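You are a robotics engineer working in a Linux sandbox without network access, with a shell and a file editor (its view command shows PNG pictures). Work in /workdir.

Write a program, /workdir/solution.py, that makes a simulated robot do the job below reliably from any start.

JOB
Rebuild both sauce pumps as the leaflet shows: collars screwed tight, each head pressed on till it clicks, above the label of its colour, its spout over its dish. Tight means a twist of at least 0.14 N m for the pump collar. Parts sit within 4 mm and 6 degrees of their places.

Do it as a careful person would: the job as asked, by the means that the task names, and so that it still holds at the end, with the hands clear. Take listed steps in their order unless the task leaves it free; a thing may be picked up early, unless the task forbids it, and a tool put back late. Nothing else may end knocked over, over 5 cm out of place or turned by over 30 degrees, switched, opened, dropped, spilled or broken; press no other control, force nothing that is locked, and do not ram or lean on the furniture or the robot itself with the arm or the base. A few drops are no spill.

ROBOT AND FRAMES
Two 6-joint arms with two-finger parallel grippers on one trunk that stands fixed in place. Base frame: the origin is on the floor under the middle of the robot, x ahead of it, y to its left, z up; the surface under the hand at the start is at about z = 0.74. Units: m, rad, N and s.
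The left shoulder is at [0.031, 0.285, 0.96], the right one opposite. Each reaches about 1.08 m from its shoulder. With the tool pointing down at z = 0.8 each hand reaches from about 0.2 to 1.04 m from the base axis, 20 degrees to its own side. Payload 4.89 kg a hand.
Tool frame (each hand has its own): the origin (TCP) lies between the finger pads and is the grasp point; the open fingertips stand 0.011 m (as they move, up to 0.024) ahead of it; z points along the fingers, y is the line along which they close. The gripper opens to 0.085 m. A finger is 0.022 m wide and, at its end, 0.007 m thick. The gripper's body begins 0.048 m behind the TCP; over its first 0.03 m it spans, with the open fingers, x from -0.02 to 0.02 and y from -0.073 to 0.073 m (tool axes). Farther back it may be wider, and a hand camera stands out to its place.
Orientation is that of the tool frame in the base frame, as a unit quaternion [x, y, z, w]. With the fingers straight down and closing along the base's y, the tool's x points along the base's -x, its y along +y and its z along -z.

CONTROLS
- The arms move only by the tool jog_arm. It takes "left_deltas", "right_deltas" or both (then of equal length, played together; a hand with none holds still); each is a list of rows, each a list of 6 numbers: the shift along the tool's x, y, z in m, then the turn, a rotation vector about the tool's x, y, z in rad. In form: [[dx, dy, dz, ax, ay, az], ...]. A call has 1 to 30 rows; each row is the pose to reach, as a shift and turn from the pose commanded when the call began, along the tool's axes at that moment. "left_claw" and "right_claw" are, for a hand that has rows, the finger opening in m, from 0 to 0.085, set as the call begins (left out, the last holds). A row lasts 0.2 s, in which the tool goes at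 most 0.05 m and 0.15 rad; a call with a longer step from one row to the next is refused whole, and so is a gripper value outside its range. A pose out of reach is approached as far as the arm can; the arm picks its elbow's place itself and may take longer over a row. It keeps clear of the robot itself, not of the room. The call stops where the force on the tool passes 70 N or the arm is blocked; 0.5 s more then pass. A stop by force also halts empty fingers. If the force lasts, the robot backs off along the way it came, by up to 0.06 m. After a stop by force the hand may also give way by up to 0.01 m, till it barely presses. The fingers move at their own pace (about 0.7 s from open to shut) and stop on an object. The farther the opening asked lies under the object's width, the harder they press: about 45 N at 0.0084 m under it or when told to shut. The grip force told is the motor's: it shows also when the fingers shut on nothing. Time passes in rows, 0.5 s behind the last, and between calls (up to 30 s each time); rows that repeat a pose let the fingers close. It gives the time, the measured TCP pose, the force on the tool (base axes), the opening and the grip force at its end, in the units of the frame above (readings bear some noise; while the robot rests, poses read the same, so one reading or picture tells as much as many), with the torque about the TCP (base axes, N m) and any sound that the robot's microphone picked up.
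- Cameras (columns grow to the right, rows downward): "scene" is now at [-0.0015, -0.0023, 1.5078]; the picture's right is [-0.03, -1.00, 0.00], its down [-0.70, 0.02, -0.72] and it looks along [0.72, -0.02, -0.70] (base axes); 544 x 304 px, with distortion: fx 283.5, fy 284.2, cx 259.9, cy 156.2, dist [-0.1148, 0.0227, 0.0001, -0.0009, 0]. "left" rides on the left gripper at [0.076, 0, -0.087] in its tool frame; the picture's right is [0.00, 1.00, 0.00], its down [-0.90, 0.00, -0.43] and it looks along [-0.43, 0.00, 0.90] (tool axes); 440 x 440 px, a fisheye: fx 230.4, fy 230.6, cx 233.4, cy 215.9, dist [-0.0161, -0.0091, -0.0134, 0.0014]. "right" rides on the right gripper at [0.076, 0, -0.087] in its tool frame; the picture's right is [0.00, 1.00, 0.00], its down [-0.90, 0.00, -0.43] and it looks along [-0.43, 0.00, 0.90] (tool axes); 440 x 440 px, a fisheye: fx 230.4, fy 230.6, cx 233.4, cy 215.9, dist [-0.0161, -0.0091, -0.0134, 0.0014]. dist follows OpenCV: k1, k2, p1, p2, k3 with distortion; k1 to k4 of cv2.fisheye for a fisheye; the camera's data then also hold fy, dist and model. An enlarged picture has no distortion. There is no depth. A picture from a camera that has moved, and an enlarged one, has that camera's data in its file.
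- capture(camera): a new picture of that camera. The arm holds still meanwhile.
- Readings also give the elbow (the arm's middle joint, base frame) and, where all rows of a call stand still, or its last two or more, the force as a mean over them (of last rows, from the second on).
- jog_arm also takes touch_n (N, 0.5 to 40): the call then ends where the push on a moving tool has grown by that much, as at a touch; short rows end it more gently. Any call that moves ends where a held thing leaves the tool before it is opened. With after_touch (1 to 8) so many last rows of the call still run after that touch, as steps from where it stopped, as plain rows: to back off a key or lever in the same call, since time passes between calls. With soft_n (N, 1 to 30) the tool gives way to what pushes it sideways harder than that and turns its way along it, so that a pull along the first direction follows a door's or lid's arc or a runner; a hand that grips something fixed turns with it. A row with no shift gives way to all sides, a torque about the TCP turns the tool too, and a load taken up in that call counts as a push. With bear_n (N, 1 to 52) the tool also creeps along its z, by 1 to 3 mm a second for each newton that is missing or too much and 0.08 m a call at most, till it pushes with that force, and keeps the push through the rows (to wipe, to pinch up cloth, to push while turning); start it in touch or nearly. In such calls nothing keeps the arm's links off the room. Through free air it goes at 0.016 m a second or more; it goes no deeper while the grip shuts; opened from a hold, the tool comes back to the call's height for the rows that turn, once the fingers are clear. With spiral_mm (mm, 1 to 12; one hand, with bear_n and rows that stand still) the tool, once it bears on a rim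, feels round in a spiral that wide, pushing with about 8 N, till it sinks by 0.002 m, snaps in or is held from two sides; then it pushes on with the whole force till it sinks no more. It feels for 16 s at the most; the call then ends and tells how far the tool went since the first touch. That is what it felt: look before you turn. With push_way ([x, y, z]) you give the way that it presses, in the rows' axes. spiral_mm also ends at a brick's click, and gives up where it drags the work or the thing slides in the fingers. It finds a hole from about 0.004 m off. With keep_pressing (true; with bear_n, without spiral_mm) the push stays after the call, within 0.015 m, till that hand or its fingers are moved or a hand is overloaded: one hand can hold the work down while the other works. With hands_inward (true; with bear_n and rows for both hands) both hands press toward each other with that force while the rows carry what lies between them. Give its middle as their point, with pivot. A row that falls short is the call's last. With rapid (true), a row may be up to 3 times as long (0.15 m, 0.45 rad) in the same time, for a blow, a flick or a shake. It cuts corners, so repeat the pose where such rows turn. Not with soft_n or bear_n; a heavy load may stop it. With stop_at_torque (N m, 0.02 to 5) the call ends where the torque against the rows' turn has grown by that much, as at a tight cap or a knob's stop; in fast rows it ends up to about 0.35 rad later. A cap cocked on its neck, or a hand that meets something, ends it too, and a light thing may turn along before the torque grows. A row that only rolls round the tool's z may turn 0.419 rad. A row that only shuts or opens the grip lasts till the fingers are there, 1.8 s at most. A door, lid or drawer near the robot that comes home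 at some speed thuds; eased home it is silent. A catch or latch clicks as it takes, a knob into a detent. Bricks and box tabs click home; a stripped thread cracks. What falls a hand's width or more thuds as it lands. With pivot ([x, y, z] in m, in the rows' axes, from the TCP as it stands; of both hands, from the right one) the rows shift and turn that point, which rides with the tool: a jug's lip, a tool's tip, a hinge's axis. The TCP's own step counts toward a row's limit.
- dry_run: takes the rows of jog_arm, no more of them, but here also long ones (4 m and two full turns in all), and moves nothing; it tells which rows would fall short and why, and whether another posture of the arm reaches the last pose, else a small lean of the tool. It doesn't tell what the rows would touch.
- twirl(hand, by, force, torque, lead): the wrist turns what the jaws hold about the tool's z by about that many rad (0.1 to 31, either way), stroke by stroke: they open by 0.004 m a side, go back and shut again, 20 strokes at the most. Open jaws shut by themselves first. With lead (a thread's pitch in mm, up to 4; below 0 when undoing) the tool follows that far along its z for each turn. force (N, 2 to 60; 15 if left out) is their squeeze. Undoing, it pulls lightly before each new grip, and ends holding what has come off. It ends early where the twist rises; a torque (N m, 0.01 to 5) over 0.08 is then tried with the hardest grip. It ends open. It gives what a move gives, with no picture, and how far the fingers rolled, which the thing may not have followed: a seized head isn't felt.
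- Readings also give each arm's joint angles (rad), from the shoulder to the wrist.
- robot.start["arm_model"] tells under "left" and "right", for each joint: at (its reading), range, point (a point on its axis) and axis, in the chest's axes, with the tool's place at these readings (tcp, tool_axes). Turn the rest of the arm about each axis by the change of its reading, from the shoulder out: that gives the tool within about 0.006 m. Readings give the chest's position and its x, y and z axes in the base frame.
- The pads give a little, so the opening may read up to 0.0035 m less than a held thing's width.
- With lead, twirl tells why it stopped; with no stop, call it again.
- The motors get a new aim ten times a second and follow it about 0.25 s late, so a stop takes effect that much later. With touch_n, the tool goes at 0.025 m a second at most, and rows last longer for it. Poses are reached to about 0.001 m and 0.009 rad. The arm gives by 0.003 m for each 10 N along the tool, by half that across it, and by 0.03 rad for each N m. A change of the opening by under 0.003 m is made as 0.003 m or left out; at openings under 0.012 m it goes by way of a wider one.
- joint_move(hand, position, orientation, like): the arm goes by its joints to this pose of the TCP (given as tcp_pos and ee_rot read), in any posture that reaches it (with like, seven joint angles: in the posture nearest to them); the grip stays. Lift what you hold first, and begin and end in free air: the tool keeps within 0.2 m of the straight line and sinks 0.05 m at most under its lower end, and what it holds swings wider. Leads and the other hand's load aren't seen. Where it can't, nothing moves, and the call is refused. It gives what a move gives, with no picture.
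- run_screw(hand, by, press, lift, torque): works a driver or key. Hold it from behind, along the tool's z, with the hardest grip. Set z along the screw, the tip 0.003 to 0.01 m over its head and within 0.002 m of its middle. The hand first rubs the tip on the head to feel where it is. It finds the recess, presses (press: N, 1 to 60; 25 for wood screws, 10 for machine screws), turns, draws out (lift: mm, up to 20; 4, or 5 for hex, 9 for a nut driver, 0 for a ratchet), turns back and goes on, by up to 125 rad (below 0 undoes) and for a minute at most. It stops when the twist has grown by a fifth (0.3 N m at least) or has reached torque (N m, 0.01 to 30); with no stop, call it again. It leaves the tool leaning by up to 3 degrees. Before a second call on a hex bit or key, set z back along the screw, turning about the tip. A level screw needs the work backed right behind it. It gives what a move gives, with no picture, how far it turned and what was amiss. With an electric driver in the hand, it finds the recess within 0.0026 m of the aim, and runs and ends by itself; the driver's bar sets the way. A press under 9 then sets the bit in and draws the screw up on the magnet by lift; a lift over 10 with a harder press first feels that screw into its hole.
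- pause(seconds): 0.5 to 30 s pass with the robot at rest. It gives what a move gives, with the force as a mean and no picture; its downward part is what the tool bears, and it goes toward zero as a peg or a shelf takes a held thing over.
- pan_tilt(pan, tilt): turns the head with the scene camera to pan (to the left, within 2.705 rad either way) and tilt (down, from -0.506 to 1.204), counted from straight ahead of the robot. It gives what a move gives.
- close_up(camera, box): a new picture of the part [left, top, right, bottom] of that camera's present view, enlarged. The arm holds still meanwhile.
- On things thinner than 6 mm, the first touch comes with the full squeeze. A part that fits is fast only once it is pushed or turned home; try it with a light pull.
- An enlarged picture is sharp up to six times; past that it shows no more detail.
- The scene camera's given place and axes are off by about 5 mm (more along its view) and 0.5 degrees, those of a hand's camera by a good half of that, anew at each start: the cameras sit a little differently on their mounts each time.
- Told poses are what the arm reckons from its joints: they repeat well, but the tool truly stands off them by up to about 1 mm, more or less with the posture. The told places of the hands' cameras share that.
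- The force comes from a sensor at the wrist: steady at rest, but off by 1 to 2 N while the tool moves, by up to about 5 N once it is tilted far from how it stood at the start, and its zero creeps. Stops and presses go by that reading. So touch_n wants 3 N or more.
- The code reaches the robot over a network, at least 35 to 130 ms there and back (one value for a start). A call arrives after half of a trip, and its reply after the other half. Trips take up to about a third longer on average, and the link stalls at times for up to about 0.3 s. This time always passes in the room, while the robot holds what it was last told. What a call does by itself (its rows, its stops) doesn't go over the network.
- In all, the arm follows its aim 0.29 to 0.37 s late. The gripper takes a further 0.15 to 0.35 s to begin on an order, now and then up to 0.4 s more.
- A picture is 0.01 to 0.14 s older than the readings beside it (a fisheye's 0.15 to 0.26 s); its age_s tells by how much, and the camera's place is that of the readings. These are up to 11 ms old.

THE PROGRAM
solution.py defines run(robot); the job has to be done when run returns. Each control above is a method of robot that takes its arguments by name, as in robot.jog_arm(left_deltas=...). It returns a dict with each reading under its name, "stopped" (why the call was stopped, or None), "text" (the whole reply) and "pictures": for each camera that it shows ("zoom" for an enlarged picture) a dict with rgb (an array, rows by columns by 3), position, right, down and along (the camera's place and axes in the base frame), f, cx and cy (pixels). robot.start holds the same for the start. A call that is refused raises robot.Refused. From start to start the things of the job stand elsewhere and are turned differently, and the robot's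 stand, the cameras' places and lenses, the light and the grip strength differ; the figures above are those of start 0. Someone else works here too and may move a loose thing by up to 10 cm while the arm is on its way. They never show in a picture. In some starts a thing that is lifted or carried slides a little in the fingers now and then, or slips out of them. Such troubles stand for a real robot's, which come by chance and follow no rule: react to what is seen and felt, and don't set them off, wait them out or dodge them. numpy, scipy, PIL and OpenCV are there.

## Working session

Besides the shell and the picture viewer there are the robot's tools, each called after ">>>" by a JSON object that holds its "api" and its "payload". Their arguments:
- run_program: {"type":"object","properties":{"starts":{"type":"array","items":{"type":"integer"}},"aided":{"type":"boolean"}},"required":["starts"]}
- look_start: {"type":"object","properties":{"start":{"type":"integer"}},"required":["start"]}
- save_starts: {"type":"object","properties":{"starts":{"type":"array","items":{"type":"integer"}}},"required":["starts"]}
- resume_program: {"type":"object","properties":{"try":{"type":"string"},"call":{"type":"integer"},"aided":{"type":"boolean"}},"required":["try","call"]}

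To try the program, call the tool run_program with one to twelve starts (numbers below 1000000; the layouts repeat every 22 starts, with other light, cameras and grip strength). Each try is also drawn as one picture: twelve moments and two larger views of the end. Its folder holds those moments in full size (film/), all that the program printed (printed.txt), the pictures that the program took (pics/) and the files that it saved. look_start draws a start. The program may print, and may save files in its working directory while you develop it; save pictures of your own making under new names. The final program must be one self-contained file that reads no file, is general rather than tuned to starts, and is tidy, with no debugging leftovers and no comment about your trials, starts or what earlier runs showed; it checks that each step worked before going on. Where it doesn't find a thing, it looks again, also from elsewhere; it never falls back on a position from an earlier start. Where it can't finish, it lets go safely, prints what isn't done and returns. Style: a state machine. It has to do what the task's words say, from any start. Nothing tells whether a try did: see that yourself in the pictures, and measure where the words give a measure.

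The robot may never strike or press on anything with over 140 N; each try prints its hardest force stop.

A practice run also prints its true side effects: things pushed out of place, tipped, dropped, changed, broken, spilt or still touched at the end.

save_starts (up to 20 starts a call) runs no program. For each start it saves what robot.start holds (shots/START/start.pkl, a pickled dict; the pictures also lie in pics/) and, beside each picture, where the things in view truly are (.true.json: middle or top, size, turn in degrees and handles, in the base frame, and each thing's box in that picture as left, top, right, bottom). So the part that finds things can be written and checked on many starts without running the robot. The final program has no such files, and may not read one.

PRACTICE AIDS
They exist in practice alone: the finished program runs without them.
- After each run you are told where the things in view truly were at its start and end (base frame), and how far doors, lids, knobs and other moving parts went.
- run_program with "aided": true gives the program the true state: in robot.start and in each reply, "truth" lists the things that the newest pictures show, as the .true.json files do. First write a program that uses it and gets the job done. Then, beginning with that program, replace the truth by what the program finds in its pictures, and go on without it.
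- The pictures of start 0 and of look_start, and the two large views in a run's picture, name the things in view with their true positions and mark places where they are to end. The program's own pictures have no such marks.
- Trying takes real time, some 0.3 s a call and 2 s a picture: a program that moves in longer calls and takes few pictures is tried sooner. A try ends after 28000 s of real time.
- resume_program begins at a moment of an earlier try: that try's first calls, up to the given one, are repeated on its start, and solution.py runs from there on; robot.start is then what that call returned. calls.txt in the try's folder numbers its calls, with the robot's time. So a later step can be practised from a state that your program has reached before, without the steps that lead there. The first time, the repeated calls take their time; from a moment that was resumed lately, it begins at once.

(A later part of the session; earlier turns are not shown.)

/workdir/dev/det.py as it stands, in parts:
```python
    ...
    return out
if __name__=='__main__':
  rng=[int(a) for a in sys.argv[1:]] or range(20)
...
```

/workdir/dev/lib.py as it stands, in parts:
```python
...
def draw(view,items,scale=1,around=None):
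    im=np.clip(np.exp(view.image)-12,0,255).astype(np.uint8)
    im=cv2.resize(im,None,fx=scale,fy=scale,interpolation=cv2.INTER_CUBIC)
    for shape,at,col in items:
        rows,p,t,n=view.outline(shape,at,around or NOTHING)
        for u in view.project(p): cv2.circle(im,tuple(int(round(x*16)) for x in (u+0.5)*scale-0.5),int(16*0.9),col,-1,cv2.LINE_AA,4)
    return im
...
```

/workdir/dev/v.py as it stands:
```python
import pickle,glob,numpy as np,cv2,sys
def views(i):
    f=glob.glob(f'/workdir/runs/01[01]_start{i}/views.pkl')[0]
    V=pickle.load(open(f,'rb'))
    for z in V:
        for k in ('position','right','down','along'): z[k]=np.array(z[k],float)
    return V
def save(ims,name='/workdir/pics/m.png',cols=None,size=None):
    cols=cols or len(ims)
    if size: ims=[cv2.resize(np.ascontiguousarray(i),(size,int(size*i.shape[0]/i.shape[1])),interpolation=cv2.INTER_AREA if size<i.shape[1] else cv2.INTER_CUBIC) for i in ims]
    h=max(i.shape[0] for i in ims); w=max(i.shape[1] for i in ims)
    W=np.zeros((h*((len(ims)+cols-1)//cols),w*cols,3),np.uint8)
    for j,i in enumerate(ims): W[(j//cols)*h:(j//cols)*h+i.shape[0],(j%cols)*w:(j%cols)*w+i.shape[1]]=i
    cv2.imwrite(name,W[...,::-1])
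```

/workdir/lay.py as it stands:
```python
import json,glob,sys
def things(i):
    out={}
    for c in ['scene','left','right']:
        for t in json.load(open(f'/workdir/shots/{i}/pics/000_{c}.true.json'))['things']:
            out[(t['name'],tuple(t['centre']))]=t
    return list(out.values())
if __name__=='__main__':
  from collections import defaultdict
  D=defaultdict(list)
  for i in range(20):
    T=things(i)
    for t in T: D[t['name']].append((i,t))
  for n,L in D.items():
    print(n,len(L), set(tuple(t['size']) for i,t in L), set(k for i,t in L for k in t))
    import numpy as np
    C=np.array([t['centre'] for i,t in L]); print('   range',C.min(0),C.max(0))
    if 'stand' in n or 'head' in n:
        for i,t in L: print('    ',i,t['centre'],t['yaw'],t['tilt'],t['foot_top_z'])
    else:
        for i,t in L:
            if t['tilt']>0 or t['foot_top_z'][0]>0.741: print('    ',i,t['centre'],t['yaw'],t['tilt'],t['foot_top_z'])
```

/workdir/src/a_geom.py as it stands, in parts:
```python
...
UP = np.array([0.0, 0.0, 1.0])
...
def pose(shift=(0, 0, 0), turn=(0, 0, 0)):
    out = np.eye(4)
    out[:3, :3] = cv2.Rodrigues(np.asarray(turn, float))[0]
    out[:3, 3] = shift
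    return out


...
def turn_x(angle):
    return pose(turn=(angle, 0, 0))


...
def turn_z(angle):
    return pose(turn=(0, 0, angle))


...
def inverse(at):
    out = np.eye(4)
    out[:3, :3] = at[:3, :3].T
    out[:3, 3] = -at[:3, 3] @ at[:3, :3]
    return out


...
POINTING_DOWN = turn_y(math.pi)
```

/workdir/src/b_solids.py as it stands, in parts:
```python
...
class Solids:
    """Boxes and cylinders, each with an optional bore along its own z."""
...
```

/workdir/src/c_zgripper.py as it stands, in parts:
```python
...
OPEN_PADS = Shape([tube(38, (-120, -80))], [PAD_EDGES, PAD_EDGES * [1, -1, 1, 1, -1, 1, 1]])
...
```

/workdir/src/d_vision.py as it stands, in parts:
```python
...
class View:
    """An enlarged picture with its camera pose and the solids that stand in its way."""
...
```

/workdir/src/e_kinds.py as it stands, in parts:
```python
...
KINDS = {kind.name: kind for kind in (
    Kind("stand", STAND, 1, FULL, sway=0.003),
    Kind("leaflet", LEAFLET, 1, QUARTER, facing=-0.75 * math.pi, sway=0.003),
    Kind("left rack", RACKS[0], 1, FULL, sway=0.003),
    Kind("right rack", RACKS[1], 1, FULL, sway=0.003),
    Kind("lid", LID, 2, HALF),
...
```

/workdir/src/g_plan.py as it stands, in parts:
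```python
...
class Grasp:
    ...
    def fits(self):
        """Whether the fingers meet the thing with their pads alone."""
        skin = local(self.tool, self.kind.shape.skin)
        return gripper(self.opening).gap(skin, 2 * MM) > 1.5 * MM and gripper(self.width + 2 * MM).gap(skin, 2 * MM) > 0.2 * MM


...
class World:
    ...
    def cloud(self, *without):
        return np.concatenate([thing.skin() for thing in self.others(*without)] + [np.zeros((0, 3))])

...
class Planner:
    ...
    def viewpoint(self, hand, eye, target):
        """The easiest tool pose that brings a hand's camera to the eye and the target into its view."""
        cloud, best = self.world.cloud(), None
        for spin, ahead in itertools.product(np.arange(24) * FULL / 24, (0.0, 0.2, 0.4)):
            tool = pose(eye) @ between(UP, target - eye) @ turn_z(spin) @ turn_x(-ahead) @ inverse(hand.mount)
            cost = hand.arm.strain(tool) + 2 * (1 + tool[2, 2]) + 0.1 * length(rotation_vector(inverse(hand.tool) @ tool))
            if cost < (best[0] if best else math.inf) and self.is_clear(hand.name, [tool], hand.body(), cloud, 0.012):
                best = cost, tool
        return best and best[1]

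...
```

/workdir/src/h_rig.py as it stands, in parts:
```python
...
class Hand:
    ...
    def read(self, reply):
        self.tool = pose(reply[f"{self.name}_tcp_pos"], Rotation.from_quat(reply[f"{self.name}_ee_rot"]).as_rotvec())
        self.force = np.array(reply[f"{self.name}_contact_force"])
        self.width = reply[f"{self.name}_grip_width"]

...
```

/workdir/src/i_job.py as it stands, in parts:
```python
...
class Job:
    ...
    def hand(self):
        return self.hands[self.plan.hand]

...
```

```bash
            self.plan = planner.fastening(loose[0]) if loose else planner.next_move(waiting)
        if self.plan is None:
            raise Trouble(f"there is no way to fit the {waiting[0]}")
        self.tries.clear()
        return State.APPROACH

    def read_labels(self):
        """Look at the stand's front and give the red head to the pump with the red label."""
        stand = self.world.stand
        labels = {side: place(stand.pose @ pose(np.array([56 * side, -31, 75]) * MM) @ turn_x(QUARTER), LABEL) for side in (1, -1)}
        hands = sorted(self.hands.values(), key=lambda hand: length(hand.arm.base - stand.centre()))
        for eye in place(stand.pose, [(x, y, 0.34) for y in (-0.16, -0.12, -0.09) for x in (0, 0.06, -0.06)]):
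            view = self.look_from(eye, stand.centre(), stand.skin(), hands)
            if view:
                fit = locate(stand, [view], self.world.things, 4 * MM)
                if fit.match < GOOD_MATCH:
                    raise Trouble("the stand is not where it was")
                self.world.move_stand(fit.pose)
                redness = {side: np.median(view.sample(view.image, points[None])[0] @ (1, -1, 0)) for side, points in labels.items()}
                if abs(redness[1] - redness[-1]) > 0.3:
                    for seat in self.world.seats[-2:]:
                        seat.kind = KINDS["red head" if redness[seat.side] > redness[-seat.side] else "cream head"]
                    self.labels_read = True
                    return State.CHOOSE
        raise Trouble("the labels cannot be read")

    def approach(self):
        """Stop short of the thing and measure its place from there."""
        plan, hand = self.plan, self.hand
        if hand.width > plan.grasp.opening + 3 * MM:
            hand.set_opening(plan.grasp.opening)
        self.travel(hand, backed(plan.thing.pose @ plan.grasp.tool))
        if hand.width < plan.grasp.opening - 2 * MM:
            hand.set_opening(plan.grasp.opening)
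        found = self.find_again(plan.thing)
        if plan.thing is self.world.stand:
            self.world.move_stand(found)
        plan.thing.pose = found
        if self.planner.picker(plan.thing).cost(plan.hand, plan.grasp) == math.inf:
            return State.CHOOSE
        if length(backed(found @ plan.grasp.tool)[:3, 3] - hand.tool[:3, 3]) > 8 * MM:
            self.route(hand, backed(found @ plan.grasp.tool))
        if plan.seat and plan.seat.part and "head" in plan.thing.kind.name and abs(self.spout_error()) < 0.04:
            return State.PRESS
        return State.GRIP

    def spout_error(self):
        return wrap(heading(self.world.stand.pose) - heading(self.plan.thing.pose))

    def grip(self):
        """Feel down to the thing and close the fingers on it."""
        plan, hand = self.plan, self.hand
        tool = plan.thing.pose @ plan.grasp.tool
        if hand.feel(backed(tool), tool) and length(hand.tool[:3, 3] - tool[:3, 3]) > 2 * MM:
            hand.move(backed(hand.tool, 0.03))
            return self.again(State.APPROACH, 1, f"the fingers meet something near the {plan.thing.kind.name}")
        if plan.seat and plan.seat.part and plan.thing.kind.name == "collar":
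            return State.TIGHTEN
        hand.set_opening(0.0)
        self.check_grip()
        if plan.thing is self.world.stand:
            return State.SLIDE
        if plan.seat and plan.seat.part:
            return State.TURN
        self.holding = True
        self.take_grasp(plan.grasp)
        hand.move(lift(0.035) @ hand.tool)
        return State.CARRY

    def slide(self):
        """Pull the stand along the table."""
        hand, stand = self.hand, self.world.stand
        start, shift = hand.tool, (self.plan.goal[:3, 3] - stand.pose[:3, 3]) * (1, 1, 0)
        jog({hand: hand.path([pose(shift) @ start], 0.008)})
        self.world.move_stand(hand.tool @ inverse(start) @ stand.pose)
        self.let_go()
        hand.move(backed(hand.tool))
        self.world.move_stand(self.find_again(stand))
        return State.CHOOSE

    def carry(self):
        """Bring the part near its goal and look at the seat."""
        self.check_grip()
        self.sights = []
        if self.plan.seat:
            self.sight()
        return State.AIM

    def sight(self):
        hand = self.hand
        for _ in range(3):
            tool, points = self.sight_pose()
            self.travel(hand, tool)
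            self.check_grip()
            self.sights.append(hand.look(points))
            self.sights[-1].blockers += hand.load.moved(hand.tool)
            if self.measure_guide():
                return
        raise Trouble(f"the place for the {self.plan.seat} is not to be seen")

    def aim(self):
        """Hold the part over its goal and measure how it sits in the fingers."""
        hand = self.hand
        self.travel(hand, self.hover())
        self.check_grip()
        points = place(self.held_pose(), self.plan.thing.shape.skin)
        view = hand.look(np.vstack([points, self.guide()[1][:3, 3]]) if self.plan.seat else points)
        self.measure_grasp(view)
        if self.plan.seat:
            view.blockers += hand.load.moved(hand.tool)
            self.sights = self.sights[:1] + [view]
            self.measure_guide()
        return State.INSERT if hand.is_at(self.hover()) else self.again(State.AIM, 4, "the part does not stay put in the fingers")

    def insert(self):
        """Lower the part until it rests, giving way to what pushes it aside."""
        plan, hand = self.plan, self.hand
        seat, rest = plan.seat, plan.goal[2, 3]
        height = let_go_height(seat, plan.goal, plan.goal @ plan.grasp.tool, plan.grasp.width) if seat else rest
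        depth = height - 4 * MM if height == rest else height
        corners = [self.hover(), at_height(plan.goal, depth) @ plan.grasp.tool]
        before = hand.force
        for _ in range(4):
            hand.feel(*corners)
            self.check_grip()
            if self.held_pose()[2, 3] < height + 2.2 * MM:
                return State.RELEASE
            push = (hand.force - before) * (1, 1, 0)
            if length(push) < 1.0:
                break
            aside = pose(unit(push) * 0.7 * MM)
            corners = [aside @ lift(MM) @ hand.tool, aside @ lift(depth - self.held_pose()[2, 3]) @ hand.tool]
        hand.move(at_height(hand.tool, self.hover()[2, 3]))
        return self.again(State.CARRY, 2, f"the {plan.thing.kind.name} does not go down")

    def release(self):
        plan, hand = self.plan, self.hand
        plan.thing.pose = at_height(self.held_pose(), plan.goal[2, 3])
        if plan.seat:
            plan.seat.part = plan.thing
        self.let_go()
        hand.move(backed(hand.tool))
        return State.INSPECT

    def inspect(self):
        """See that the part has stayed where it was put."""
        plan, part, seat = self.plan, self.plan.thing, self.plan.seat
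        if seat and part.kind.name in ("ball", "spring"):
            mouth = self.guide()[1]
            view = self.look_from(place(mouth, 0.13 * UP), mouth[:3, 3], place(mouth, circle(16, 0, 8)[:, :3]), [self.hand])
            fit = Fit(part.shape, part.pose, [view], (MM, MM, MM, 0.01, 0.01, 0), reach=3 * MM) if view else None
        else:
            part.pose = self.find_again(part, 3 * MM)
        if seat:
            seat.done = seat.home == seat.height
        return State.CHOOSE

    def tighten(self):
        """Screw the collar down until the twist is reached."""
        hand, seat = self.hand, self.plan.seat
        for _ in range(4):
            reply = self.robot.twirl(hand=hand.name, by=12.0, force=15.0, torque=COLLAR_TORQUE, lead=THREAD_PITCH_MM)
            hand.read(reply)
            if reply["stopped"]:
                break
        hand.move(backed(hand.tool))
        seat.part.pose = at_height(seat.part.pose, seat.home)
        seat.part.pose = self.find_again(seat.part, 3 * MM)
        seat.done = True
        return State.CHOOSE

    def turn(self):
        """Turn the head on its rod until the spout is over the dish."""
        hand, head = self.hand, self.plan.thing
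        change = turned_about(head.pose[:3, 3], turn_z(self.spout_error()))
        hand.move(change @ hand.tool)
        head.pose = change @ head.pose
        self.let_go()
        hand.move(backed(hand.tool))
        return self.again(State.APPROACH, 3, "the head does not turn")

    def press(self):
        """Press on the knob with the shut fingertips until the head clicks home."""
        hand, seat = self.hand, self.plan.seat
        knob = place(seat.part.pose, 46 * MM * UP)
        above = pose(knob + (fingertips(0.0) + 0.015) * UP) @ turn_z(heading(hand.tool @ POINTING_DOWN)) @ POINTING_DOWN
        hand.set_opening(0.0)
        if not hand.feel(above, lift(-0.02) @ above, force=4.0):
            raise Trouble("the head is not there to be pressed")
        reply = jog({hand: [hand.tool] * 15}, bear_n=PRESS_FORCE)
        hand.move(lift(0.035) @ above)
        hand.set_opening(self.plan.grasp.opening)
        seat.part.pose = at_height(seat.part.pose, seat.home)
        seat.part.pose = self.find_again(seat.part, 3 * MM)
        seat.done = True
        return State.CHOOSE

    def recover(self):
        """Empty the hand safely, then look at everything anew."""
        if not self.calibrated:
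            return State.CALIBRATE
        if self.plan:
            plan, hand = self.plan, self.hand
            self.planner.failures[plan.hand, plan.grasp] += 1
            if self.holding and hand.width > 0.6 * plan.grasp.width:
                plan.thing.pose = self.held_pose()
                put_down = self.planner.to_table(plan.thing, Picker([plan.grasp], lambda name, _: 0 if name == plan.hand else math.inf))
                if put_down:
                    self.plan = put_down
                    self.tries.clear()
                    return State.CARRY
            self.let_go()
            self.plan = None
            if hand.tool[2, 3] < TABLE + 0.25:
                hand.move(backed(hand.tool))
        return State.SURVEY

    def finish(self):
        for hand in self.hands.values():
            self.park(hand)
        return State.DONE


def run(robot):
    Job(robot).run()
E
cat > dev/tail.py <<'E'


# ===== development only: logging =====
import time as _time, pickle as _pickle, traceback as _tb
_LOG=open('log.txt','w'); _FITS=[]; _S={'t':0.0,'n':0,'pic':0,'state':'','job':None,'truth':[]}; _T0=_time.time()
def _v(a,k=1,d=1): return '['+' '.join('%.*f'%(d,x*k) for x in np.ravel(a))+']'
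def _log(*a): _LOG.write(' '.join(map(str,a))+'\n'); _LOG.flush()
class _Robot:
    def __init__(s,r): s._r=r; s.start=r.start; s.Refused=r.Refused
    def __getattr__(s,name):
        def call(**kw):
            r=getattr(s._r,name)(**kw); _S['n']+=1; _S['t']=r.get('time_s',_S['t'])
            if name=='close_up':
                _S['pic']+=1; r['pictures']['zoom']['num']=_S['n']
            if r.get('truth'): _S['truth']=r['truth']
            if name!='close_up':
                h=kw.get('hand') or ('left' if 'left_deltas' in kw else 'right'); o={k:v for k,v in kw.items() if 'deltas' not in k and k!='rapid'}
                extra=[l[:110] for l in r['text'].split('\n') if any(w in l for w in('heard','reach','other arm','rolled','strokes','short','since'))]
                if _S['state'] not in('survey','calibrate') or extra or r['stopped']:
                  _log('      #%d %.0fs %s %s n%d'%(_S['n'],_S['t'],name[:5],h[0],len(kw.get(h+'_deltas',[]))),o or '',_v(r[h+'_tcp_pos'],1000),'F',_v(r[h+'_contact_force']),'T',_v(r[h+'_wrist_torque'],1,2),'w%.1f'%(r[h+'_grip_width']*1000),(r['stopped'] or '')[:60],extra or '')
            return r
        return call
_vi=View.__init__
def _vinit(s,picture,*a,**k): _vi(s,picture,*a,**k); s.num=picture.get('num'); s.rgb=picture['rgb']
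View.__init__=_vinit
_NAMES={id(k.shape):n for n,k in KINDS.items()}; _NAMES[id(OPEN_PADS)]='pads'
_TN={'dish':'drip dish','lid':'pump lid','barrel':'pump barrel','ball':'valve ball','spring':'pump spring','piston':'pump piston','collar':'pump collar','red head':'red pump head','cream head':'cream pump head','stand':'twin pump stand'}
_TC={'dish':(0,0,8.5),'lid':(0,0,13),'barrel':(0,0,61),'ball':(0,0,8),'spring':(0,0,25),'piston':(0,0,44.5),'collar':(0,0,8.5),'red head':(0,-42,23),'cream head':(0,-42,23),'stand':(0,0,52.5)}
_PICS={}
_fi=Fit.__init__
def _finit(s,shape,guess,views,play,pivot=None,around=NOTHING,reach=6*MM):
    _fi(s,shape,guess,views,play,pivot,around,reach)
    if _S['state']=='survey' : return
    n=_NAMES[id(shape)]; pv=guess if pivot is None else pivot; d=inverse(pv)@s.pose@inverse(guess)@pv; e=''
    if n in _TN:
        c=place(s.pose,np.array(_TC[n])*MM); T=[t for t in _S['truth'] if t['name']==_TN[n]]
        if T:
            t=min(T,key=lambda t:length(c-t['centre'])); e='err'+_v(c-t['centre'],1000)+' yaw %.1f/%s tilt %.1f/%s'%(math.degrees(heading(s.pose)),t['yaw'],math.degrees(lean(s.pose)),t.get('tilt',0))
    _log('    fit%d %s %s m%.2f n%d'%(len(_FITS),n,[v.num for v in views],s.match,s.count),'d',_v(d[:3,3],1000),_v(rotation_vector(d),57.3),'at',_v(s.pose[:3,3]-(0,0,TABLE),1000),e)
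    for v in views:
        if v.num not in _PICS: _PICS[v.num]=cv2.imencode('.png',np.asarray(v.rgb,np.uint8))[1]
    _FITS.append(dict(name=n,state=_S['state'],guess=guess,play=play,pivot=pivot,around=vars(around),reach=reach,pose=s.pose,match=s.match,count=s.count,
        views=[dict(num=v.num,f=v.focal,centre=v.centre,camera=v.camera,blockers=vars(v.blockers)) for v in views],truth=_S['truth']))
Fit.__init__=_finit
def _wrapstate(name):
    f=getattr(Job,name)
    def g(s):
        _S['state']=name; p=s.plan
        _log('%s %.0fs (real %.0f)'%(name.upper(),_S['t'],_time.time()-_T0), '' if not p or name not in('approach','recover') else '%s %s pitch %.0f at %s -> %s %s cost %.2f'%(p.thing.kind.name,p.hand,math.degrees(p.grasp.pitch),_v(p.thing.pose[:3,3],1000,0),p.seat,_v(p.goal[:3,3],1000,0),p.cost))
        try: r=f(s)
        except Exception as e: _log('  !! TROUBLE',repr(e)); raise
        if name=='survey':
            _log('  '+'; '.join('%s %s %.2f%s'%(t.kind.name,_v(t.centre(),1000,0),t.score,' lying' if lean(t.pose)>.5 else '') for t in s.world.things))
            _S.setdefault('worlds',[]).append(([(t.kind.name,t.pose,t.score) for t in s.world.things],s.world.top))
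        return r
    setattr(Job,name,g)
for _s in State:
    if _s is not State.DONE: _wrapstate(_s.name.lower())
_sinit=Search.__init__
def _search_init(s,views,*a):
    _S.setdefault('surveys',[]).append([dict(num=v.num,f=v.focal,centre=v.centre,camera=v.camera,blockers=vars(v.blockers)) for v in views])
    for v in views: _PICS[v.num]=cv2.imencode('.png',np.asarray(v.rgb,np.uint8))[1]
    _sinit(s,views,*a)
Search.__init__=_search_init
def run(robot):
    try: Job(_Robot(robot)).run()
    except Exception: _log(_tb.format_exc()); print(_tb.format_exc()[-700:])
    print('sim %.0f s, real %.0f s, %d calls, %d pics'%(_S['t'],_time.time()-_T0,_S['n'],_S['pic']))
    _pickle.dump(dict(fits=_FITS,pics=_PICS,surveys=_S.get('surveys'),worlds=_S.get('worlds')),open('fits.pkl','wb'))
E
cat > build.sh <<'E'
#!/bin/bash
# build.sh [dev]  -> solution.py
cd /workdir
python3 - "$@" <<'P'
import glob,sys
parts=[open(f).read().strip('\n') for f in sorted(glob.glob('src/*.py'))]
s='\n\n\n'.join(parts)+'\n'
if 'dev' in sys.argv: s+=open('dev/tail.py').read()
open('solution.py','w').write(s); compile(s,'solution.py','exec'); print(len(s.split('\n')),'lines')
P
E
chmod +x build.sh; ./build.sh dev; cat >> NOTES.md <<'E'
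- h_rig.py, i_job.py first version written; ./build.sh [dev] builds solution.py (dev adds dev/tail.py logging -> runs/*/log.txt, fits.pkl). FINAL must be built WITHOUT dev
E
python3 - <<'E'
import pickle,sys
sys.path.insert(0,'/workdir')
import os; os.chdir('/tmp')
import solution as S, numpy as np
# sanity: sign of 'ahead' in viewpoint, survey stops reachable
st=pickle.load(open('/workdir/shots/0/start.pkl','rb'))
class R: start=st
for n in S.HANDS:
    h=S.Hand(R,n)
    print([[round(h.arm.solve(t)[2],2) for _,t in S.survey_stops(h,r)] for r in range(0,5,2)])
    print(np.round(S.survey_stops(h,0)[5][1],2))
t=S.pose((0.8,0,1.0))@S.between(S.UP,np.array([0,0,-1.]))
print(t)
E
```

```text
bash: line 149: git: command not found
1823 lines
[[1.34, 1.44, 1.37, 1.13, 0.73, 1.04, 1.11, 0.99], [1.4, 1.52, 1.48, 1.28, 0.94, 1.18, 1.22, 1.08], [1.32, 1.38, 1.27, 0.97, 0.45, 0.9, 1.03, 0.96]]
[[-0.94  0.    0.33  0.87]
 [ 0.    1.    0.    0.26]
 [-0.33  0.   -0.94  1.06]
 [ 0.    0.    0.    1.  ]]
[[1.13, 1.37, 1.44, 1.34, 0.99, 1.11, 1.04, 0.73], [1.18, 1.44, 1.53, 1.45, 1.14, 1.23, 1.13, 0.82], [1.15, 1.35, 1.37, 1.22, 0.84, 1.02, 1.0, 0.74]]
[[-0.94  0.    0.33  0.87]
 [ 0.    1.    0.   -0.44]
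 [-0.33  0.   -0.94  1.06]
 [ 0.    0.    0.    1.  ]]
[[1.  0.  0.  0.8]
 [0.  1.  0.  0. ]
 [0.  0.  1.  1. ]
 [0.  0.  0.  1. ]]
```

```bash
cd /workdir && rm -f .gitignore && python3 - <<'E'
def sub(f,a,b):
    s=open(f).read(); assert a in s,(f,a); open(f,'w').write(s.replace(a,b))
sub('src/g_plan.py',"tool = pose(eye) @ between(UP, target - eye) @ turn_z(spin) @ turn_x(-ahead) @ inverse(hand.mount)","tool = facing @ turn_z(spin) @ turn_x(-ahead) @ inverse(hand.mount)")
sub('src/g_plan.py',"""        cloud, best = self.world.cloud(), None
        for spin, ahead""","""        cloud, best = self.world.cloud(), None
        facing = pose(eye) @ between(-UP, target - eye) @ POINTING_DOWN
        for spin, ahead""")
E
cat > dev/sub.py <<'E'
def sub(f,a,b):
    f='/workdir/'+f; s=open(f).read(); assert s.count(a)>=1,(f,a); open(f,'w').write(s.replace(a,b))
def between(f,a,b,new):
    f='/workdir/'+f; s=open(f).read(); i=s.index(a); j=s.index(b,i) if b else len(s); open(f,'w').write(s[:i]+new+s[j:])
E
./build.sh dev; mkdir -p bak; cp -r src bak/src1
```

```text
1824 lines
```

>>> {"api": "run_program", "payload": {"starts": [1,4], "aided": true}}

```text
start 1: the program ran to its end; ended at 268 s after 159 calls; force stops 0; side effects: twin ball hot is still touched; picture: runs/012_start1/film.png
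truly, at the start (base frame, m): twin pump stand middle [0.802, -0.141, 0.792], turned -85.0 degrees; pump lid middle [0.864, 0.089, 0.753], turned 79.0 degrees; pump barrel middle [0.997, 0.254, 0.801], turned 33.0 degrees; valve ball middle [0.925, 0.272, 0.748], turned -168.0 degrees; pump spring middle [0.741, 0.199, 0.773], turned -4.0 degrees; pump piston middle [0.635, 0.171, 0.784], turned -14.0 degrees; drip dish middle [0.632, -0.178, 0.748], turned -28.0 degrees; pump lid middle [0.897, -0.375, 0.753], turned 24.0 degrees; pump barrel middle [1.027, -0.426, 0.801], turned -20.0 degrees; valve ball middle [0.793, -0.335, 0.748], turned -150.0 degrees; pump spring middle [0.843, -0.58, 0.765], turned 130.0 degrees; pump piston middle [0.706, -0.582, 0.785], turned 141.0 degrees; drip dish middle [0.629, 0.018, 0.748], turned -167.0 degrees; pump collar middle [0.88, 0.344, 0.748], turned 131.0 degrees; cream pump head middle [0.725, 0.347, 0.763], turned -154.0 degrees; pump collar middle [0.712, -0.342, 0.748], turned -177.0 degrees
truly, at the end (base frame, m): twin pump stand middle [0.802, -0.141, 0.792], turned -85.0 degrees; pump lid middle [0.842, -0.193, 0.851], turned -85.0 degrees; pump barrel middle [0.842, -0.193, 0.822], turned 3.0 degrees; pump spring middle [0.741, 0.199, 0.773], turned -4.0 degrees; pump piston middle [0.635, 0.171, 0.784], turned -14.0 degrees; drip dish middle [0.742, -0.202, 0.76], turned -38.0 degrees; pump lid middle [0.835, -0.082, 0.851], turned 95.0 degrees; pump barrel middle [0.835, -0.081, 0.822], turned 5.0 degrees; valve ball middle [0.453, -0.621, 1.102], turned -150.0 degrees; pump spring middle [0.843, -0.58, 0.765], turned 130.0 degrees; pump piston middle [0.706, -0.582, 0.785], turned 141.0 degrees; drip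 dish middle [0.732, -0.091, 0.76], turned 46.0 degrees; pump collar middle [0.88, 0.344, 0.748], turned 131.0 degrees; cream pump head middle [0.725, 0.347, 0.763], turned -154.0 degrees; pump collar middle [0.712, -0.342, 0.748], turned -177.0 degrees; red pump head middle [0.627, -0.37, 0.763], turned 172.0 degrees
aim: the ball cannot be made out in the fingers
aim: the ball cannot be made out in the fingers
aim: the ball cannot be made out in the fingers
aim: the ball cannot be made out in the fingers
aim: the ball cannot be made out in the fingers
aim: the ball cannot be made out in the fingers
aim: the ball cannot be made out in the fingers
aim: the ball cannot be made out in the fingers
aim: the ball cannot be made out in the fingers
aim: the ball cannot be made out in the fingers
aim: the ball cannot be made out in the fingers
aim: the ball cannot be made out in the fingers
Not done: ball of the left pump, ball of the right pump, spring of the left pump, spring of the right pump, piston of the left pump, piston of the right pump, collar of the left pump, collar of the right pump, cream head of the left pump, red head of the right pump
sim 268 s, real 220 s, 159 calls, 63 pics

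start 4: the program ran to its end; ended at 302 s after 186 calls; force stops 0; side effects: twin ball garlic is still touched; picture: runs/012_start4/film.png
truly, at the start (base frame, m): twin pump stand middle [0.844, 0.057, 0.792], turned -80.0 degrees; pump lid middle [0.841, 0.271, 0.753], turned -82.0 degrees; pump barrel middle [0.957, 0.333, 0.801], turned 136.0 degrees; valve ball middle [0.598, 0.316, 0.748], turned -103.0 degrees; pump spring middle [0.781, 0.532, 0.765], turned -51.0 degrees; pump piston middle [0.748, 0.411, 0.792], turned -105.0 degrees; drip dish middle [0.647, 0.07, 0.748], turned 92.0 degrees; pump lid middle [0.818, -0.153, 0.753], turned -88.0 degrees; pump barrel middle [0.697, -0.426, 0.801], turned -29.0 degrees; valve ball middle [0.89, -0.243, 0.756], turned -163.0 degrees; pump spring middle [1.052, -0.294, 0.765], turned -110.0 degrees; pump piston middle [0.888, -0.418, 0.785], turned 70.0 degrees; drip dish middle [0.628, -0.021, 0.748], turned -12.0 degrees; pump collar middle [0.67, 0.22, 0.748], turned 45.0 degrees; cream pump head middle [0.677, 0.332, 0.763], turned 21.0 degrees; pump collar middle [0.64, 0.143, 0.748], turned 74.0 degrees
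truly, at the end (base frame, m): twin pump stand middle [0.796, 0.078, 0.792], turned -81.0 degrees; pump lid middle [0.824, 0.138, 0.851], turned -81.0 degrees; pump barrel middle [0.824, 0.137, 0.822], turned -171.0 degrees; valve ball middle [0.45, 0.62, 1.102], turned -103.0 degrees; pump spring middle [0.781, 0.532, 0.765], turned -51.0 degrees; pump piston middle [0.748, 0.411, 0.792], turned -105.0 degrees; drip dish middle [0.723, 0.122, 0.76], turned 71.0 degrees; pump lid middle [0.841, 0.028, 0.851], turned -81.0 degrees; pump barrel middle [0.841, 0.027, 0.822], turned 8.0 degrees; valve ball middle [0.89, -0.243, 0.756], turned -163.0 degrees; pump spring middle [1.052, -0.294, 0.765], turned -110.0 degrees; pump piston middle [0.888, -0.418, 0.785], turned 70.0 degrees; drip dish middle [0.74, 0.011, 0.76], turned -153.0 degrees; pump collar middle [0.67, 0.22, 0.748], turned 45.0 degrees; cream pump head middle [0.677, 0.332, 0.763], turned 21.0 degrees; pump collar middle [0.64, 0.143, 0.748], turned 74.0 degrees
aim: the ball cannot be made out in the fingers
aim: the ball cannot be made out in the fingers
aim: the ball cannot be made out in the fingers
aim: the ball cannot be made out in the fingers
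aim: the ball cannot be made out in the fingers
aim: the ball cannot be made out in the fingers
aim: the ball cannot be made out in the fingers
aim: the ball cannot be made out in the fingers
aim: the ball cannot be made out in the fingers
aim: the ball cannot be made out in the fingers
aim: the ball cannot be made out in the fingers
aim: the ball cannot be made out in the fingers
Not done: ball of the left pump, ball of the right pump, spring of the left pump, spring of the right pump, piston of the left pump, piston of the right pump, collar of the left pump, collar of the right pump, cream head of the left pump, red head of the right pump
sim 302 s, real 246 s, 186 calls, 70 pics
```

```bash
cd /workdir && head -120 runs/012_start1/log.txt | cut -c1-230; cat > dev/sf.py <<'E'
"""sf.py RUN fit-numbers...: draws fits (guess red, result green)"""
from lib import *
import glob
SHAPES={n:k.shape for n,k in KINDS.items()}; SHAPES['pads']=OPEN_PADS
def load(run): return pickle.load(open(glob.glob(f'/workdir/runs/*{run}/fits.pkl')[0],'rb'))
def solids(d): return Solids(*d.values())
def mkview(D,v):
    w=View(dict(rgb=cv2.imdecode(D['pics'][v['num']],1),f=v['f'],cx=v['centre'][0]+.5,cy=v['centre'][1]+.5),v['camera'],solids(v['blockers'])); w.num=v['num']; return w
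if __name__=='__main__':
    ims=[]; raw='raw' in sys.argv
    for a in sys.argv[1:]:
        if a=='raw': continue
        if 'start' in a: D=load(a); continue
        f=D['fits'][int(a)]
        for v in f['views']:
            w=mkview(D,v); im=draw(w,[] if raw else [(SHAPES[f['name']],f['guess'],(255,0,0)),(SHAPES[f['name']],f['pose'],(0,255,0))],around=solids(f['around']))
            cv2.putText(im,'%s %s %.2f'%(a,f['name'],f['match']),(4,16),0,0.55,(255,255,0),2); ims.append(im)
    save(ims,cols=min(len(ims),4 if len(ims)>6 else 3),size=440 if len(ims)<=6 else 360)
E
```

```text
CALIBRATE 0s (real 0) 
    fit0 pads [2, 3, 7, 8] m0.82 n304 d [0.4 -0.3 2.9] [-0.1 0.1 0.1] at [-1.1 0.5 -737.3] 
    fit1 pads [2, 3, 7, 8] m0.83 n304 d [-0.0 0.0 -0.0] [-0.1 -0.0 0.0] at [-1.1 0.5 -737.3] 
    fit2 pads [4, 5, 9, 10] m0.80 n304 d [2.2 -0.0 4.5] [0.0 0.2 0.3] at [-1.9 2.4 -735.9] 
    fit3 pads [4, 5, 9, 10] m0.81 n304 d [0.0 0.0 0.0] [-0.1 0.1 0.0] at [-1.9 2.4 -735.9] 
SURVEY 4s (real 7) 
  stand [804 -141 792] 0.60; leaflet [1102 -36 873] 0.72; left rack [792 205 756] 0.46; right rack [792 -504 756] 0.43; lid [898 -374 754] 0.60; lid [865 89 753] 0.59; red head [628 -369 763] 0.54; barrel [1028 -427 801] 0.57; bar
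CHOOSE 20s (real 33) 
READ_LABELS 20s (real 33) 
      #35 33s jog_a l n12  [449.9 618.2 1120.3] F [0.3 -0.1 0.5] T [0.04 0.03 0.00] w85.3  
      #36 35s jog_a r n6  [727.0 -148.8 994.8] F [-0.9 0.2 0.6] T [-0.03 -0.14 -0.04] w85.3  
    fit4 stand [37] m0.50 n218 d [-0.3 0.1 0.4] [0.0 -0.0 0.1] at [803.3 -140.9 0.1] err[1.2 0.1 0.6] yaw -85.3/-85.0 tilt 0.0/0
CHOOSE 35s (real 40) 
APPROACH 35s (real 41) dish left pitch 0 at [630 19 740] -> dish of the left pump [732 -91 752] cost 0.24
      #38 37s jog_a l n1 {'left_claw': 0.064} [450.1 618.3 1120.3] F [0.0 -0.4 0.0] T [0.07 -0.01 -0.01] w64.4  
      #39 41s jog_a r n15  [449.7 -620.3 1118.5] F [-0.4 0.4 0.5] T [-0.08 -0.07 -0.05] w85.3  
      #40 45s jog_a l n18  [627.3 17.2 817.8] F [0.1 0.2 0.2] T [-0.02 0.00 -0.02] w64.4  
    fit5 dish [41] m0.79 n112 d [-0.5 -0.8 0.3] [-0.1 -0.1 0.0] at [629.5 17.8 -0.1] err[0.4 -0.2 0.4] yaw 0.0/-167.0 tilt 0.2/0
GRIP 45s (real 47) 
      #42 49s jog_a l n9 {'touch_n': 6.0} [629.5 18.9 765.9] F [-0.1 0.0 0.4] T [0.03 -0.04 0.01] w64.4  
      #43 51s jog_a l n1 {'left_claw': 0.0} [629.5 18.9 766.3] F [-0.1 0.1 1.0] T [0.01 -0.05 0.00] w50.8  
      #44 52s jog_a l n3  [629.0 19.0 801.6] F [-0.1 -0.3 0.1] T [0.04 -0.04 -0.01] w50.8  
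CARRY 52s (real 50) 
      #45 57s jog_a l n21  [702.8 -91.1 893.4] F [-0.4 0.1 0.0] T [-0.01 -0.08 0.00] w50.8  
    fit6 stand [46] m0.52 n162 d [0.2 -1.0 -0.6] [0.0 0.0 0.0] at [802.3 -141.1 -0.6] err[0.2 -0.2 -0.1] yaw -85.3/-85.0 tilt 0.1/0
AIM 57s (real 55) 
      #47 59s jog_a l n3  [731.7 -91.2 883.5] F [0.0 0.0 0.4] T [0.01 -0.01 0.01] w50.8  
    fit7 dish [48] m0.68 n70 d [-0.2 0.0 -0.2] [0.0 0.1 -0.0] at [731.4 -91.2 117.5] err[0.3 -0.1 0.0] yaw -145.2/47.0 tilt 0.4/1
    fit8 stand [46, 48] m0.47 n192 d [-0.1 0.1 -0.1] [-0.1 0.0 -0.0] at [802.3 -141.1 -0.7] err[0.3 -0.2 -0.2] yaw -85.3/-85.0 tilt 0.0/0
INSERT 59s (real 57) 
      #49 65s jog_a l n14 {'touch_n': 6.0} [732.0 -91.2 778.3] F [-0.2 -0.3 1.5] T [0.02 -0.03 0.00] w50.8 stopped in row 14 (left hand): the force on the tool changed 
RELEASE 65s (real 60) 
      #50 66s jog_a l n1 {'left_claw': 0.064} [732.0 -91.2 778.3] F [0.0 -0.1 0.9] T [0.01 -0.03 0.01] w64.1  
      #51 68s jog_a l n4  [732.0 -91.4 828.1] F [0.2 -0.1 -0.1] T [0.04 0.03 0.01] w64.1  
INSPECT 68s (real 62) 
    fit9 dish [52] m0.86 n38 d [-0.8 0.1 -0.5] [-0.1 0.3 0.0] at [730.9 -91.0 11.5] err[-1.0 -0.0 0.0] yaw -145.8/46.0 tilt 0.4/0
CHOOSE 68s (real 63) 
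APPROACH 68s (real 63) dish right pitch 0 at [633 -177 740] -> dish of the right pump [741 -202 751] cost 0.34
      #53 69s jog_a r n1 {'right_claw': 0.064} [449.9 -620.2 1118.6] F [-1.2 0.2 0.7] T [-0.04 -0.19 -0.02] w64.4  
      #54 75s jog_a l n25  [449.5 620.2 1119.0] F [0.3 -0.3 0.3] T [0.07 0.04 -0.01] w64.1  
      #55 79s jog_a r n15  [632.1 -176.6 815.3] F [-1.2 -0.1 0.7] T [-0.01 -0.19 -0.01] w64.4  
    fit10 dish [56] m0.81 n112 d [-0.8 -0.2 0.4] [0.2 -0.1 0.0] at [632.0 -177.2 0.4] err[0.0 0.8 0.9] yaw -0.0/-28.0 tilt 0.2/0
GRIP 79s (real 69) 
      #57 82s jog_a r n8 {'touch_n': 6.0} [632.0 -177.8 767.3] F [-1.0 -0.3 1.2] T [0.00 -0.16 -0.01] w64.4  
      #58 84s jog_a r n1 {'right_claw': 0.0} [632.1 -177.8 767.7] F [-1.0 -0.4 1.1] T [0.04 -0.18 0.00] w51.1  
      #59 86s jog_a r n3  [632.1 -177.9 802.2] F [-1.4 -0.1 1.1] T [0.00 -0.22 -0.02] w51.1  
CARRY 86s (real 73) 
      #60 89s jog_a r n12  [800.4 -202.7 923.9] F [-1.8 0.0 0.6] T [-0.02 -0.29 0.01] w51.1  
    fit11 stand [61] m0.47 n131 d [-0.1 0.9 -0.2] [-0.0 -0.0 0.1] at [803.0 -140.8 -0.9] err[1.1 0.1 -0.4] yaw -85.2/-85.0 tilt 0.0/0
AIM 89s (real 76) 
      #62 91s jog_a r n4  [741.6 -201.3 884.2] F [-0.7 0.1 0.9] T [-0.03 -0.14 -0.03] w51.1  
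    fit12 dish [63] m0.67 n74 d [-0.1 -0.1 0.9] [0.2 0.2 -0.0] at [741.4 -201.5 116.4] err[0.5 -0.4 -0.1] yaw -10.3/-39.0 tilt 0.6/1
    fit13 stand [61, 63] m0.46 n151 d [-0.2 0.0 -0.3] [-0.0 0.0 -0.0] at [803.1 -140.6 -1.2] err[1.1 0.3 -0.7] yaw -85.2/-85.0 tilt 0.1/0
INSERT 91s (real 78) 
      #64 97s jog_a r n14 {'touch_n': 6.0} [741.6 -202.3 779.5] F [-0.8 0.2 1.3] T [-0.04 -0.14 -0.01] w51.1 stopped in row 14 (right hand): the force on the tool change 
RELEASE 97s (real 82) 
      #65 98s jog_a r n1 {'right_claw': 0.064} [741.6 -202.2 779.6] F [-0.8 0.0 1.4] T [-0.01 -0.14 0.00] w64.4  
      #66 99s jog_a r n4  [741.3 -202.1 829.9] F [-0.7 0.4 0.6] T [-0.07 -0.12 -0.02] w64.4  
INSPECT 99s (real 84) 
    fit14 dish [67] m0.74 n112 d [0.4 0.2 0.1] [-0.2 -0.1 0.0] at [742.1 -202.0 12.1] err[0.1 -0.0 0.6] yaw -10.3/-38.0 tilt 0.2/0
CHOOSE 99s (real 85) 
APPROACH 99s (real 85) lid right pitch 0 at [898 -374 741] -> lid of the left pump [834 -82 837] cost 0.07
      #68 101s jog_a r n1 {'right_claw': 0.06} [741.3 -202.1 829.8] F [-0.9 0.2 0.5] T [-0.05 -0.15 -0.03] w60.5  
      #69 104s jog_a r n14  [898.0 -374.4 824.9] F [-1.4 0.2 1.0] T [-0.06 -0.24 -0.03] w60.5  
    fit15 lid [70] m0.62 n126 d [-0.5 0.4 -0.2] [0.0 -0.4 0.1] at [897.8 -374.1 0.4] err[0.7 1.0 0.4] yaw 24.1/24.0 tilt 0.5/0
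GRIP 104s (real 88) 
      #71 108s jog_a r n9 {'touch_n': 6.0} [897.9 -373.5 775.1] F [-1.2 0.4 0.9] T [-0.06 -0.18 -0.01] w60.5  
      #72 110s jog_a r n1 {'right_claw': 0.0} [897.8 -373.6 775.2] F [-1.1 -1.0 3.8] T [0.21 -0.16 -0.01] w47.9  
      #73 111s jog_a r n3  [897.7 -373.9 809.8] F [-1.5 -0.1 -1.1] T [0.01 -0.21 -0.05] w47.9  
CARRY 111s (real 92) 
      #74 116s jog_a r n18  [775.6 -82.6 932.7] F [-1.3 -0.5 -1.1] T [0.07 -0.21 -0.03] w47.9  
    fit16 stand [75] m0.53 n150 d [-0.0 -0.0 1.0] [-0.0 0.0 -0.3] at [802.8 -140.4 -0.2] err[0.8 0.5 0.3] yaw -85.5/-85.0 tilt 0.1/0
AIM 116s (real 96) 
      #76 118s jog_a r n4  [834.0 -81.9 890.9] F [-1.3 0.0 -0.8] T [-0.03 -0.21 -0.02] w47.9  
    fit17 lid [77] m0.56 n94 d [1.3 0.2 -0.1] [-0.1 -0.5 0.1] at [833.6 -82.6 117.0] err[-0.4 0.3 1.0] yaw 94.6/95.0 tilt 0.6/1
    fit18 stand [75, 77] m0.55 n191 d [-0.2 -0.3 0.5] [-0.0 0.0 0.0] at [802.4 -140.3 0.3] err[0.5 0.7 0.8] yaw -85.4/-85.0 tilt 0.1/0
INSERT 118s (real 99) 
      #78 120s jog_a r n6 {'touch_n': 6.0} [834.3 -80.5 873.6] F [-1.7 0.4 -0.4] T [-0.03 -0.21 -0.01] w47.9 stopped in row 6 (right hand): the force on the tool changed 
RELEASE 120s (real 100) 
      #79 121s jog_a r n1 {'right_claw': 0.06} [834.3 -80.5 873.6] F [-1.4 0.2 0.8] T [-0.06 -0.24 -0.01] w60.5  
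      #80 123s jog_a r n4  [833.4 -80.5 923.3] F [-0.9 0.3 0.5] T [-0.06 -0.15 -0.02] w60.5  
INSPECT 123s (real 102) 
    fit19 lid [81] m0.53 n126 d [0.2 0.9 0.9] [0.2 -0.4 -0.0] at [834.6 -81.1 98.9] err[-0.6 0.9 0.9] yaw 94.7/95.0 tilt 0.7/0
CHOOSE 123s (real 103) 
APPROACH 123s (real 103) lid right pitch 20 at [865 89 740] -> lid of the right pump [843 -193 838] cost 1.09
      #82 130s jog_a r n30  [861.6 71.3 889.3] F [-0.7 0.1 -0.8] T [0.01 -0.14 -0.06] w60.5  
      #83 132s jog_a r n4  [860.8 72.2 822.1] F [-0.9 0.3 0.4] T [-0.07 -0.15 -0.05] w60.5  
    fit20 lid [84] m0.65 n112 d [-1.7 -0.7 0.7] [0.0 0.2 0.4] at [863.3 88.5 0.4] err[-0.8 -0.5 0.4] yaw 79.2/79.0 tilt 0.4/1
GRIP 132s (real 108) 
      #85 135s jog_a r n9 {'touch_n': 6.0} [863.1 88.5 774.9] F [-1.5 0.1 0.0] T [-0.02 -0.24 -0.09] w60.5  
      #86 137s jog_a r n1 {'right_claw': 0.0} [863.0 88.1 776.1] F [-1.5 0.6 2.4] T [-0.11 -0.26 -0.05] w47.9  
      #87 139s jog_a r n3  [863.3 88.1 810.3] F [-1.3 0.2 -1.7] T [-0.03 -0.21 -0.09] w47.9  
CARRY 139s (real 112) 
      #88 146s jog_a r n30  [783.4 -132.7 933.0] F [-1.0 0.8 -0.4] T [-0.05 -0.15 0.05] w47.9  
      #89 147s jog_a r n4  [783.1 -132.6 931.4] F [-0.7 0.4 -0.4] T [-0.01 -0.11 0.02] w47.9  
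    fit21 stand [90] m0.58 n87 d [-0.6 -0.4 -0.1] [-0.0 0.1 -0.1] at [802.0 -139.6 0.2] err[0.1 1.3 0.7] yaw -85.5/-85.0 tilt 0.1/0
AIM 147s (real 120) 
      #91 149s jog_a r n5  [842.9 -193.9 892.9] F [-1.2 0.9 -0.5] T [-0.09 -0.16 0.02] w47.9  
    fit22 lid [92] m0.54 n81 d [0.9 -0.1 0.7] [0.2 -0.2 -0.1] at [842.8 -195.0 117.6] err[-0.2 -0.1 -0.4] yaw -85.3/-86.0 tilt 0.3/0
    fit23 stand [90, 92] m0.56 n98 d [0.0 0.0 -0.1] [-0.0 0.1 0.0] at [802.0 -139.5 0.2] err[0.1 1.3 0.7] yaw -85.4/-85.0 tilt 0.2/0
INSERT 149s (real 122) 
      #93 152s jog_a r n6 {'touch_n': 6.0} [842.2 -192.4 873.8] F [-1.1 0.5 0.0] T [-0.02 -0.16 0.02] w47.9 stopped in row 6 (right hand): the force on the tool changed 
RELEASE 152s (real 123) 
      #94 153s jog_a r n1 {'right_claw': 0.06} [842.3 -192.4 874.1] F [-0.9 0.6 1.9] T [-0.01 -0.13 0.03] w60.5  
      #95 154s jog_a r n4  [840.8 -174.8 920.8] F [-0.6 0.7 1.8] T [-0.02 -0.07 -0.01] w60.5  
INSPECT 154s (real 125) 
    fit24 lid [96] m0.47 n113 d [-0.4 1.6 0.1] [0.3 0.2 -0.2] at [841.9 -192.6 98.1] err[-0.0 0.4 0.1] yaw -85.3/-85.0 tilt 0.5/0
CHOOSE 154s (real 126) 
APPROACH 154s (real 126) barrel right pitch -20 at [1027 -426 740] -> barrel of the left pump [833 -81 761] cost 0.92
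      #97 156s jog_a r n1 {'right_claw': 0.041999999999999996} [840.8 -174.9 920.7] F [-0.2 0.7 1.6] T [-0.03 -0.02 -0.04] w42.5  
      #98 160s jog_a r n17  [1007.5 -422.6 908.1] F [-1.0 1.6 1.2] T [-0.21 -0.08 -0.08] w42.5  
    fit25 barrel [99] m0.66 n135 d [-0.9 0.1 0.1] [-0.1 -0.2 -7.6] at [1026.5 -426.3 0.2] err[-0.4 -0.4 0.2] yaw 70.2/-20.0 tilt 0.1/0
GRIP 160s (real 129) 
      #100 164s jog_a r n11 {'touch_n': 6.0} [1023.6 -424.7 861.1] F [-1.0 1.6 1.0] T [-0.20 -0.10 -0.07] w42.5  
      #101 166s jog_a r n1 {'right_claw': 0.0} [1023.6 -424.6 861.3] F [-1.2 1.8 1.5] T [-0.18 -0.12 -0.07] w29.5  
      #102 168s jog_a r n3  [1022.8 -424.5 895.9] F [-0.9 1.9 0.7] T [-0.24 -0.06 -0.09] w29.5  
CARRY 168s (real 133) 
      #103 172s jog_a r n18  [830.5 -51.3 1006.4] F [-0.7 0.9 0.6] T [-0.14 -0.07 -0.06] w29.5  
    fit26 lid [104] m0.53 n119 d [-1.0 -0.8 -0.8] [0.1 -0.0 0.2] at [835.0 -81.4 98.1] err[-0.1 0.5 0.1] yaw 94.8/95.0 tilt 0.7/0
AIM 172s (real 138) 
```

```bash
cd /workdir && grep -h "fit.* \(ball\|barrel\)" runs/012_start1/log.txt | head -12 | cut -c1-170; n=$(grep "fit.* ball" runs/012_start1/log.txt | head -2 | sed 's/ *fit\([0-9]*\).*/\1/' | xargs); m=$(grep "fit.* ball" runs/012_start4/log.txt | head -2 | sed 's/ *fit\([0-9]*\).*/\1/' | xargs);  python3 dev/sf.py 012_start1 $n 27 012_start4 $m
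```

```text
    fit25 barrel [99] m0.66 n135 d [-0.9 0.1 0.1] [-0.1 -0.2 -7.6] at [1026.5 -426.3 0.2] err[-0.4 -0.4 0.2] yaw 70.2/-20.0 tilt 0.1/0
    fit27 barrel [106] m0.69 n62 d [0.0 0.1 0.3] [0.4 0.2 -0.3] at [835.4 -82.5 135.8] err[0.4 0.1 -0.2] yaw 95.0/5.0 tilt 0.6/1
    fit29 barrel [110] m0.53 n86 d [-0.3 -0.2 0.4] [0.0 0.0 -0.4] at [834.6 -81.5 21.4] err[-0.4 -0.5 0.4] yaw 94.7/5.0 tilt 0.2/0
    fit30 barrel [114] m0.60 n139 d [-0.2 -1.8 -0.2] [-0.0 -0.4 -5.9] at [996.2 253.6 -0.0] err[-0.6 -0.4 -0.0] yaw 33.8/33.0 tilt 0.3/0
    fit32 barrel [121] m0.56 n103 d [-0.3 -0.3 0.8] [0.1 0.5 -0.4] at [841.7 -194.6 135.1] err[-0.7 -0.4 0.1] yaw 4.8/4.0 tilt 0.7/1
    fit34 barrel [125] m0.61 n83 d [0.4 0.3 -0.3] [-0.0 -0.2 -1.2] at [842.3 -193.4 20.7] err[0.2 -0.2 -0.3] yaw 3.2/3.0 tilt 0.3/0
    fit35 ball [129] m0.49 n38 d [0.2 2.8 -1.4] [0.0 0.0 0.0] at [792.7 -335.3 0.4] err[-0.3 -0.3 0.4] yaw 0.0/-150.0 tilt 0.0/0
    fit36 barrel [134] m0.51 n88 d [-0.2 0.2 0.7] [0.2 -0.2 -0.1] at [842.5 -192.7 21.3] err[0.2 0.3 0.3] yaw 3.1/3.0 tilt 0.4/0
    fit37 ball [136] m0.00 n0 d [-0.0 0.0 0.0] [-0.0 0.0 0.0] at [842.0 -193.1 154.6] err[-0.0 -0.1 0.6] yaw 4.5/-146.0 tilt 0.2/1
    fit38 ball [136] m0.00 n0 d [-0.0 0.0 0.0] [-0.0 0.0 0.0] at [842.0 -193.1 154.6] err[-0.0 -0.1 0.6] yaw 4.5/-146.0 tilt 0.2/1
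    fit39 ball [138] m0.00 n0 d [-0.0 0.0 0.0] [-0.0 0.0 -0.0] at [694.7 40.3 22.9] err[-0.3 0.2 0.9] yaw 30.3/-120.0 tilt 0.3/2
    fit40 ball [138] m0.00 n0 d [-0.0 0.0 0.0] [-0.0 0.0 -0.0] at [694.7 40.3 22.9] err[-0.3 0.2 0.9] yaw 30.3/-120.0 tilt 0.3/2
```

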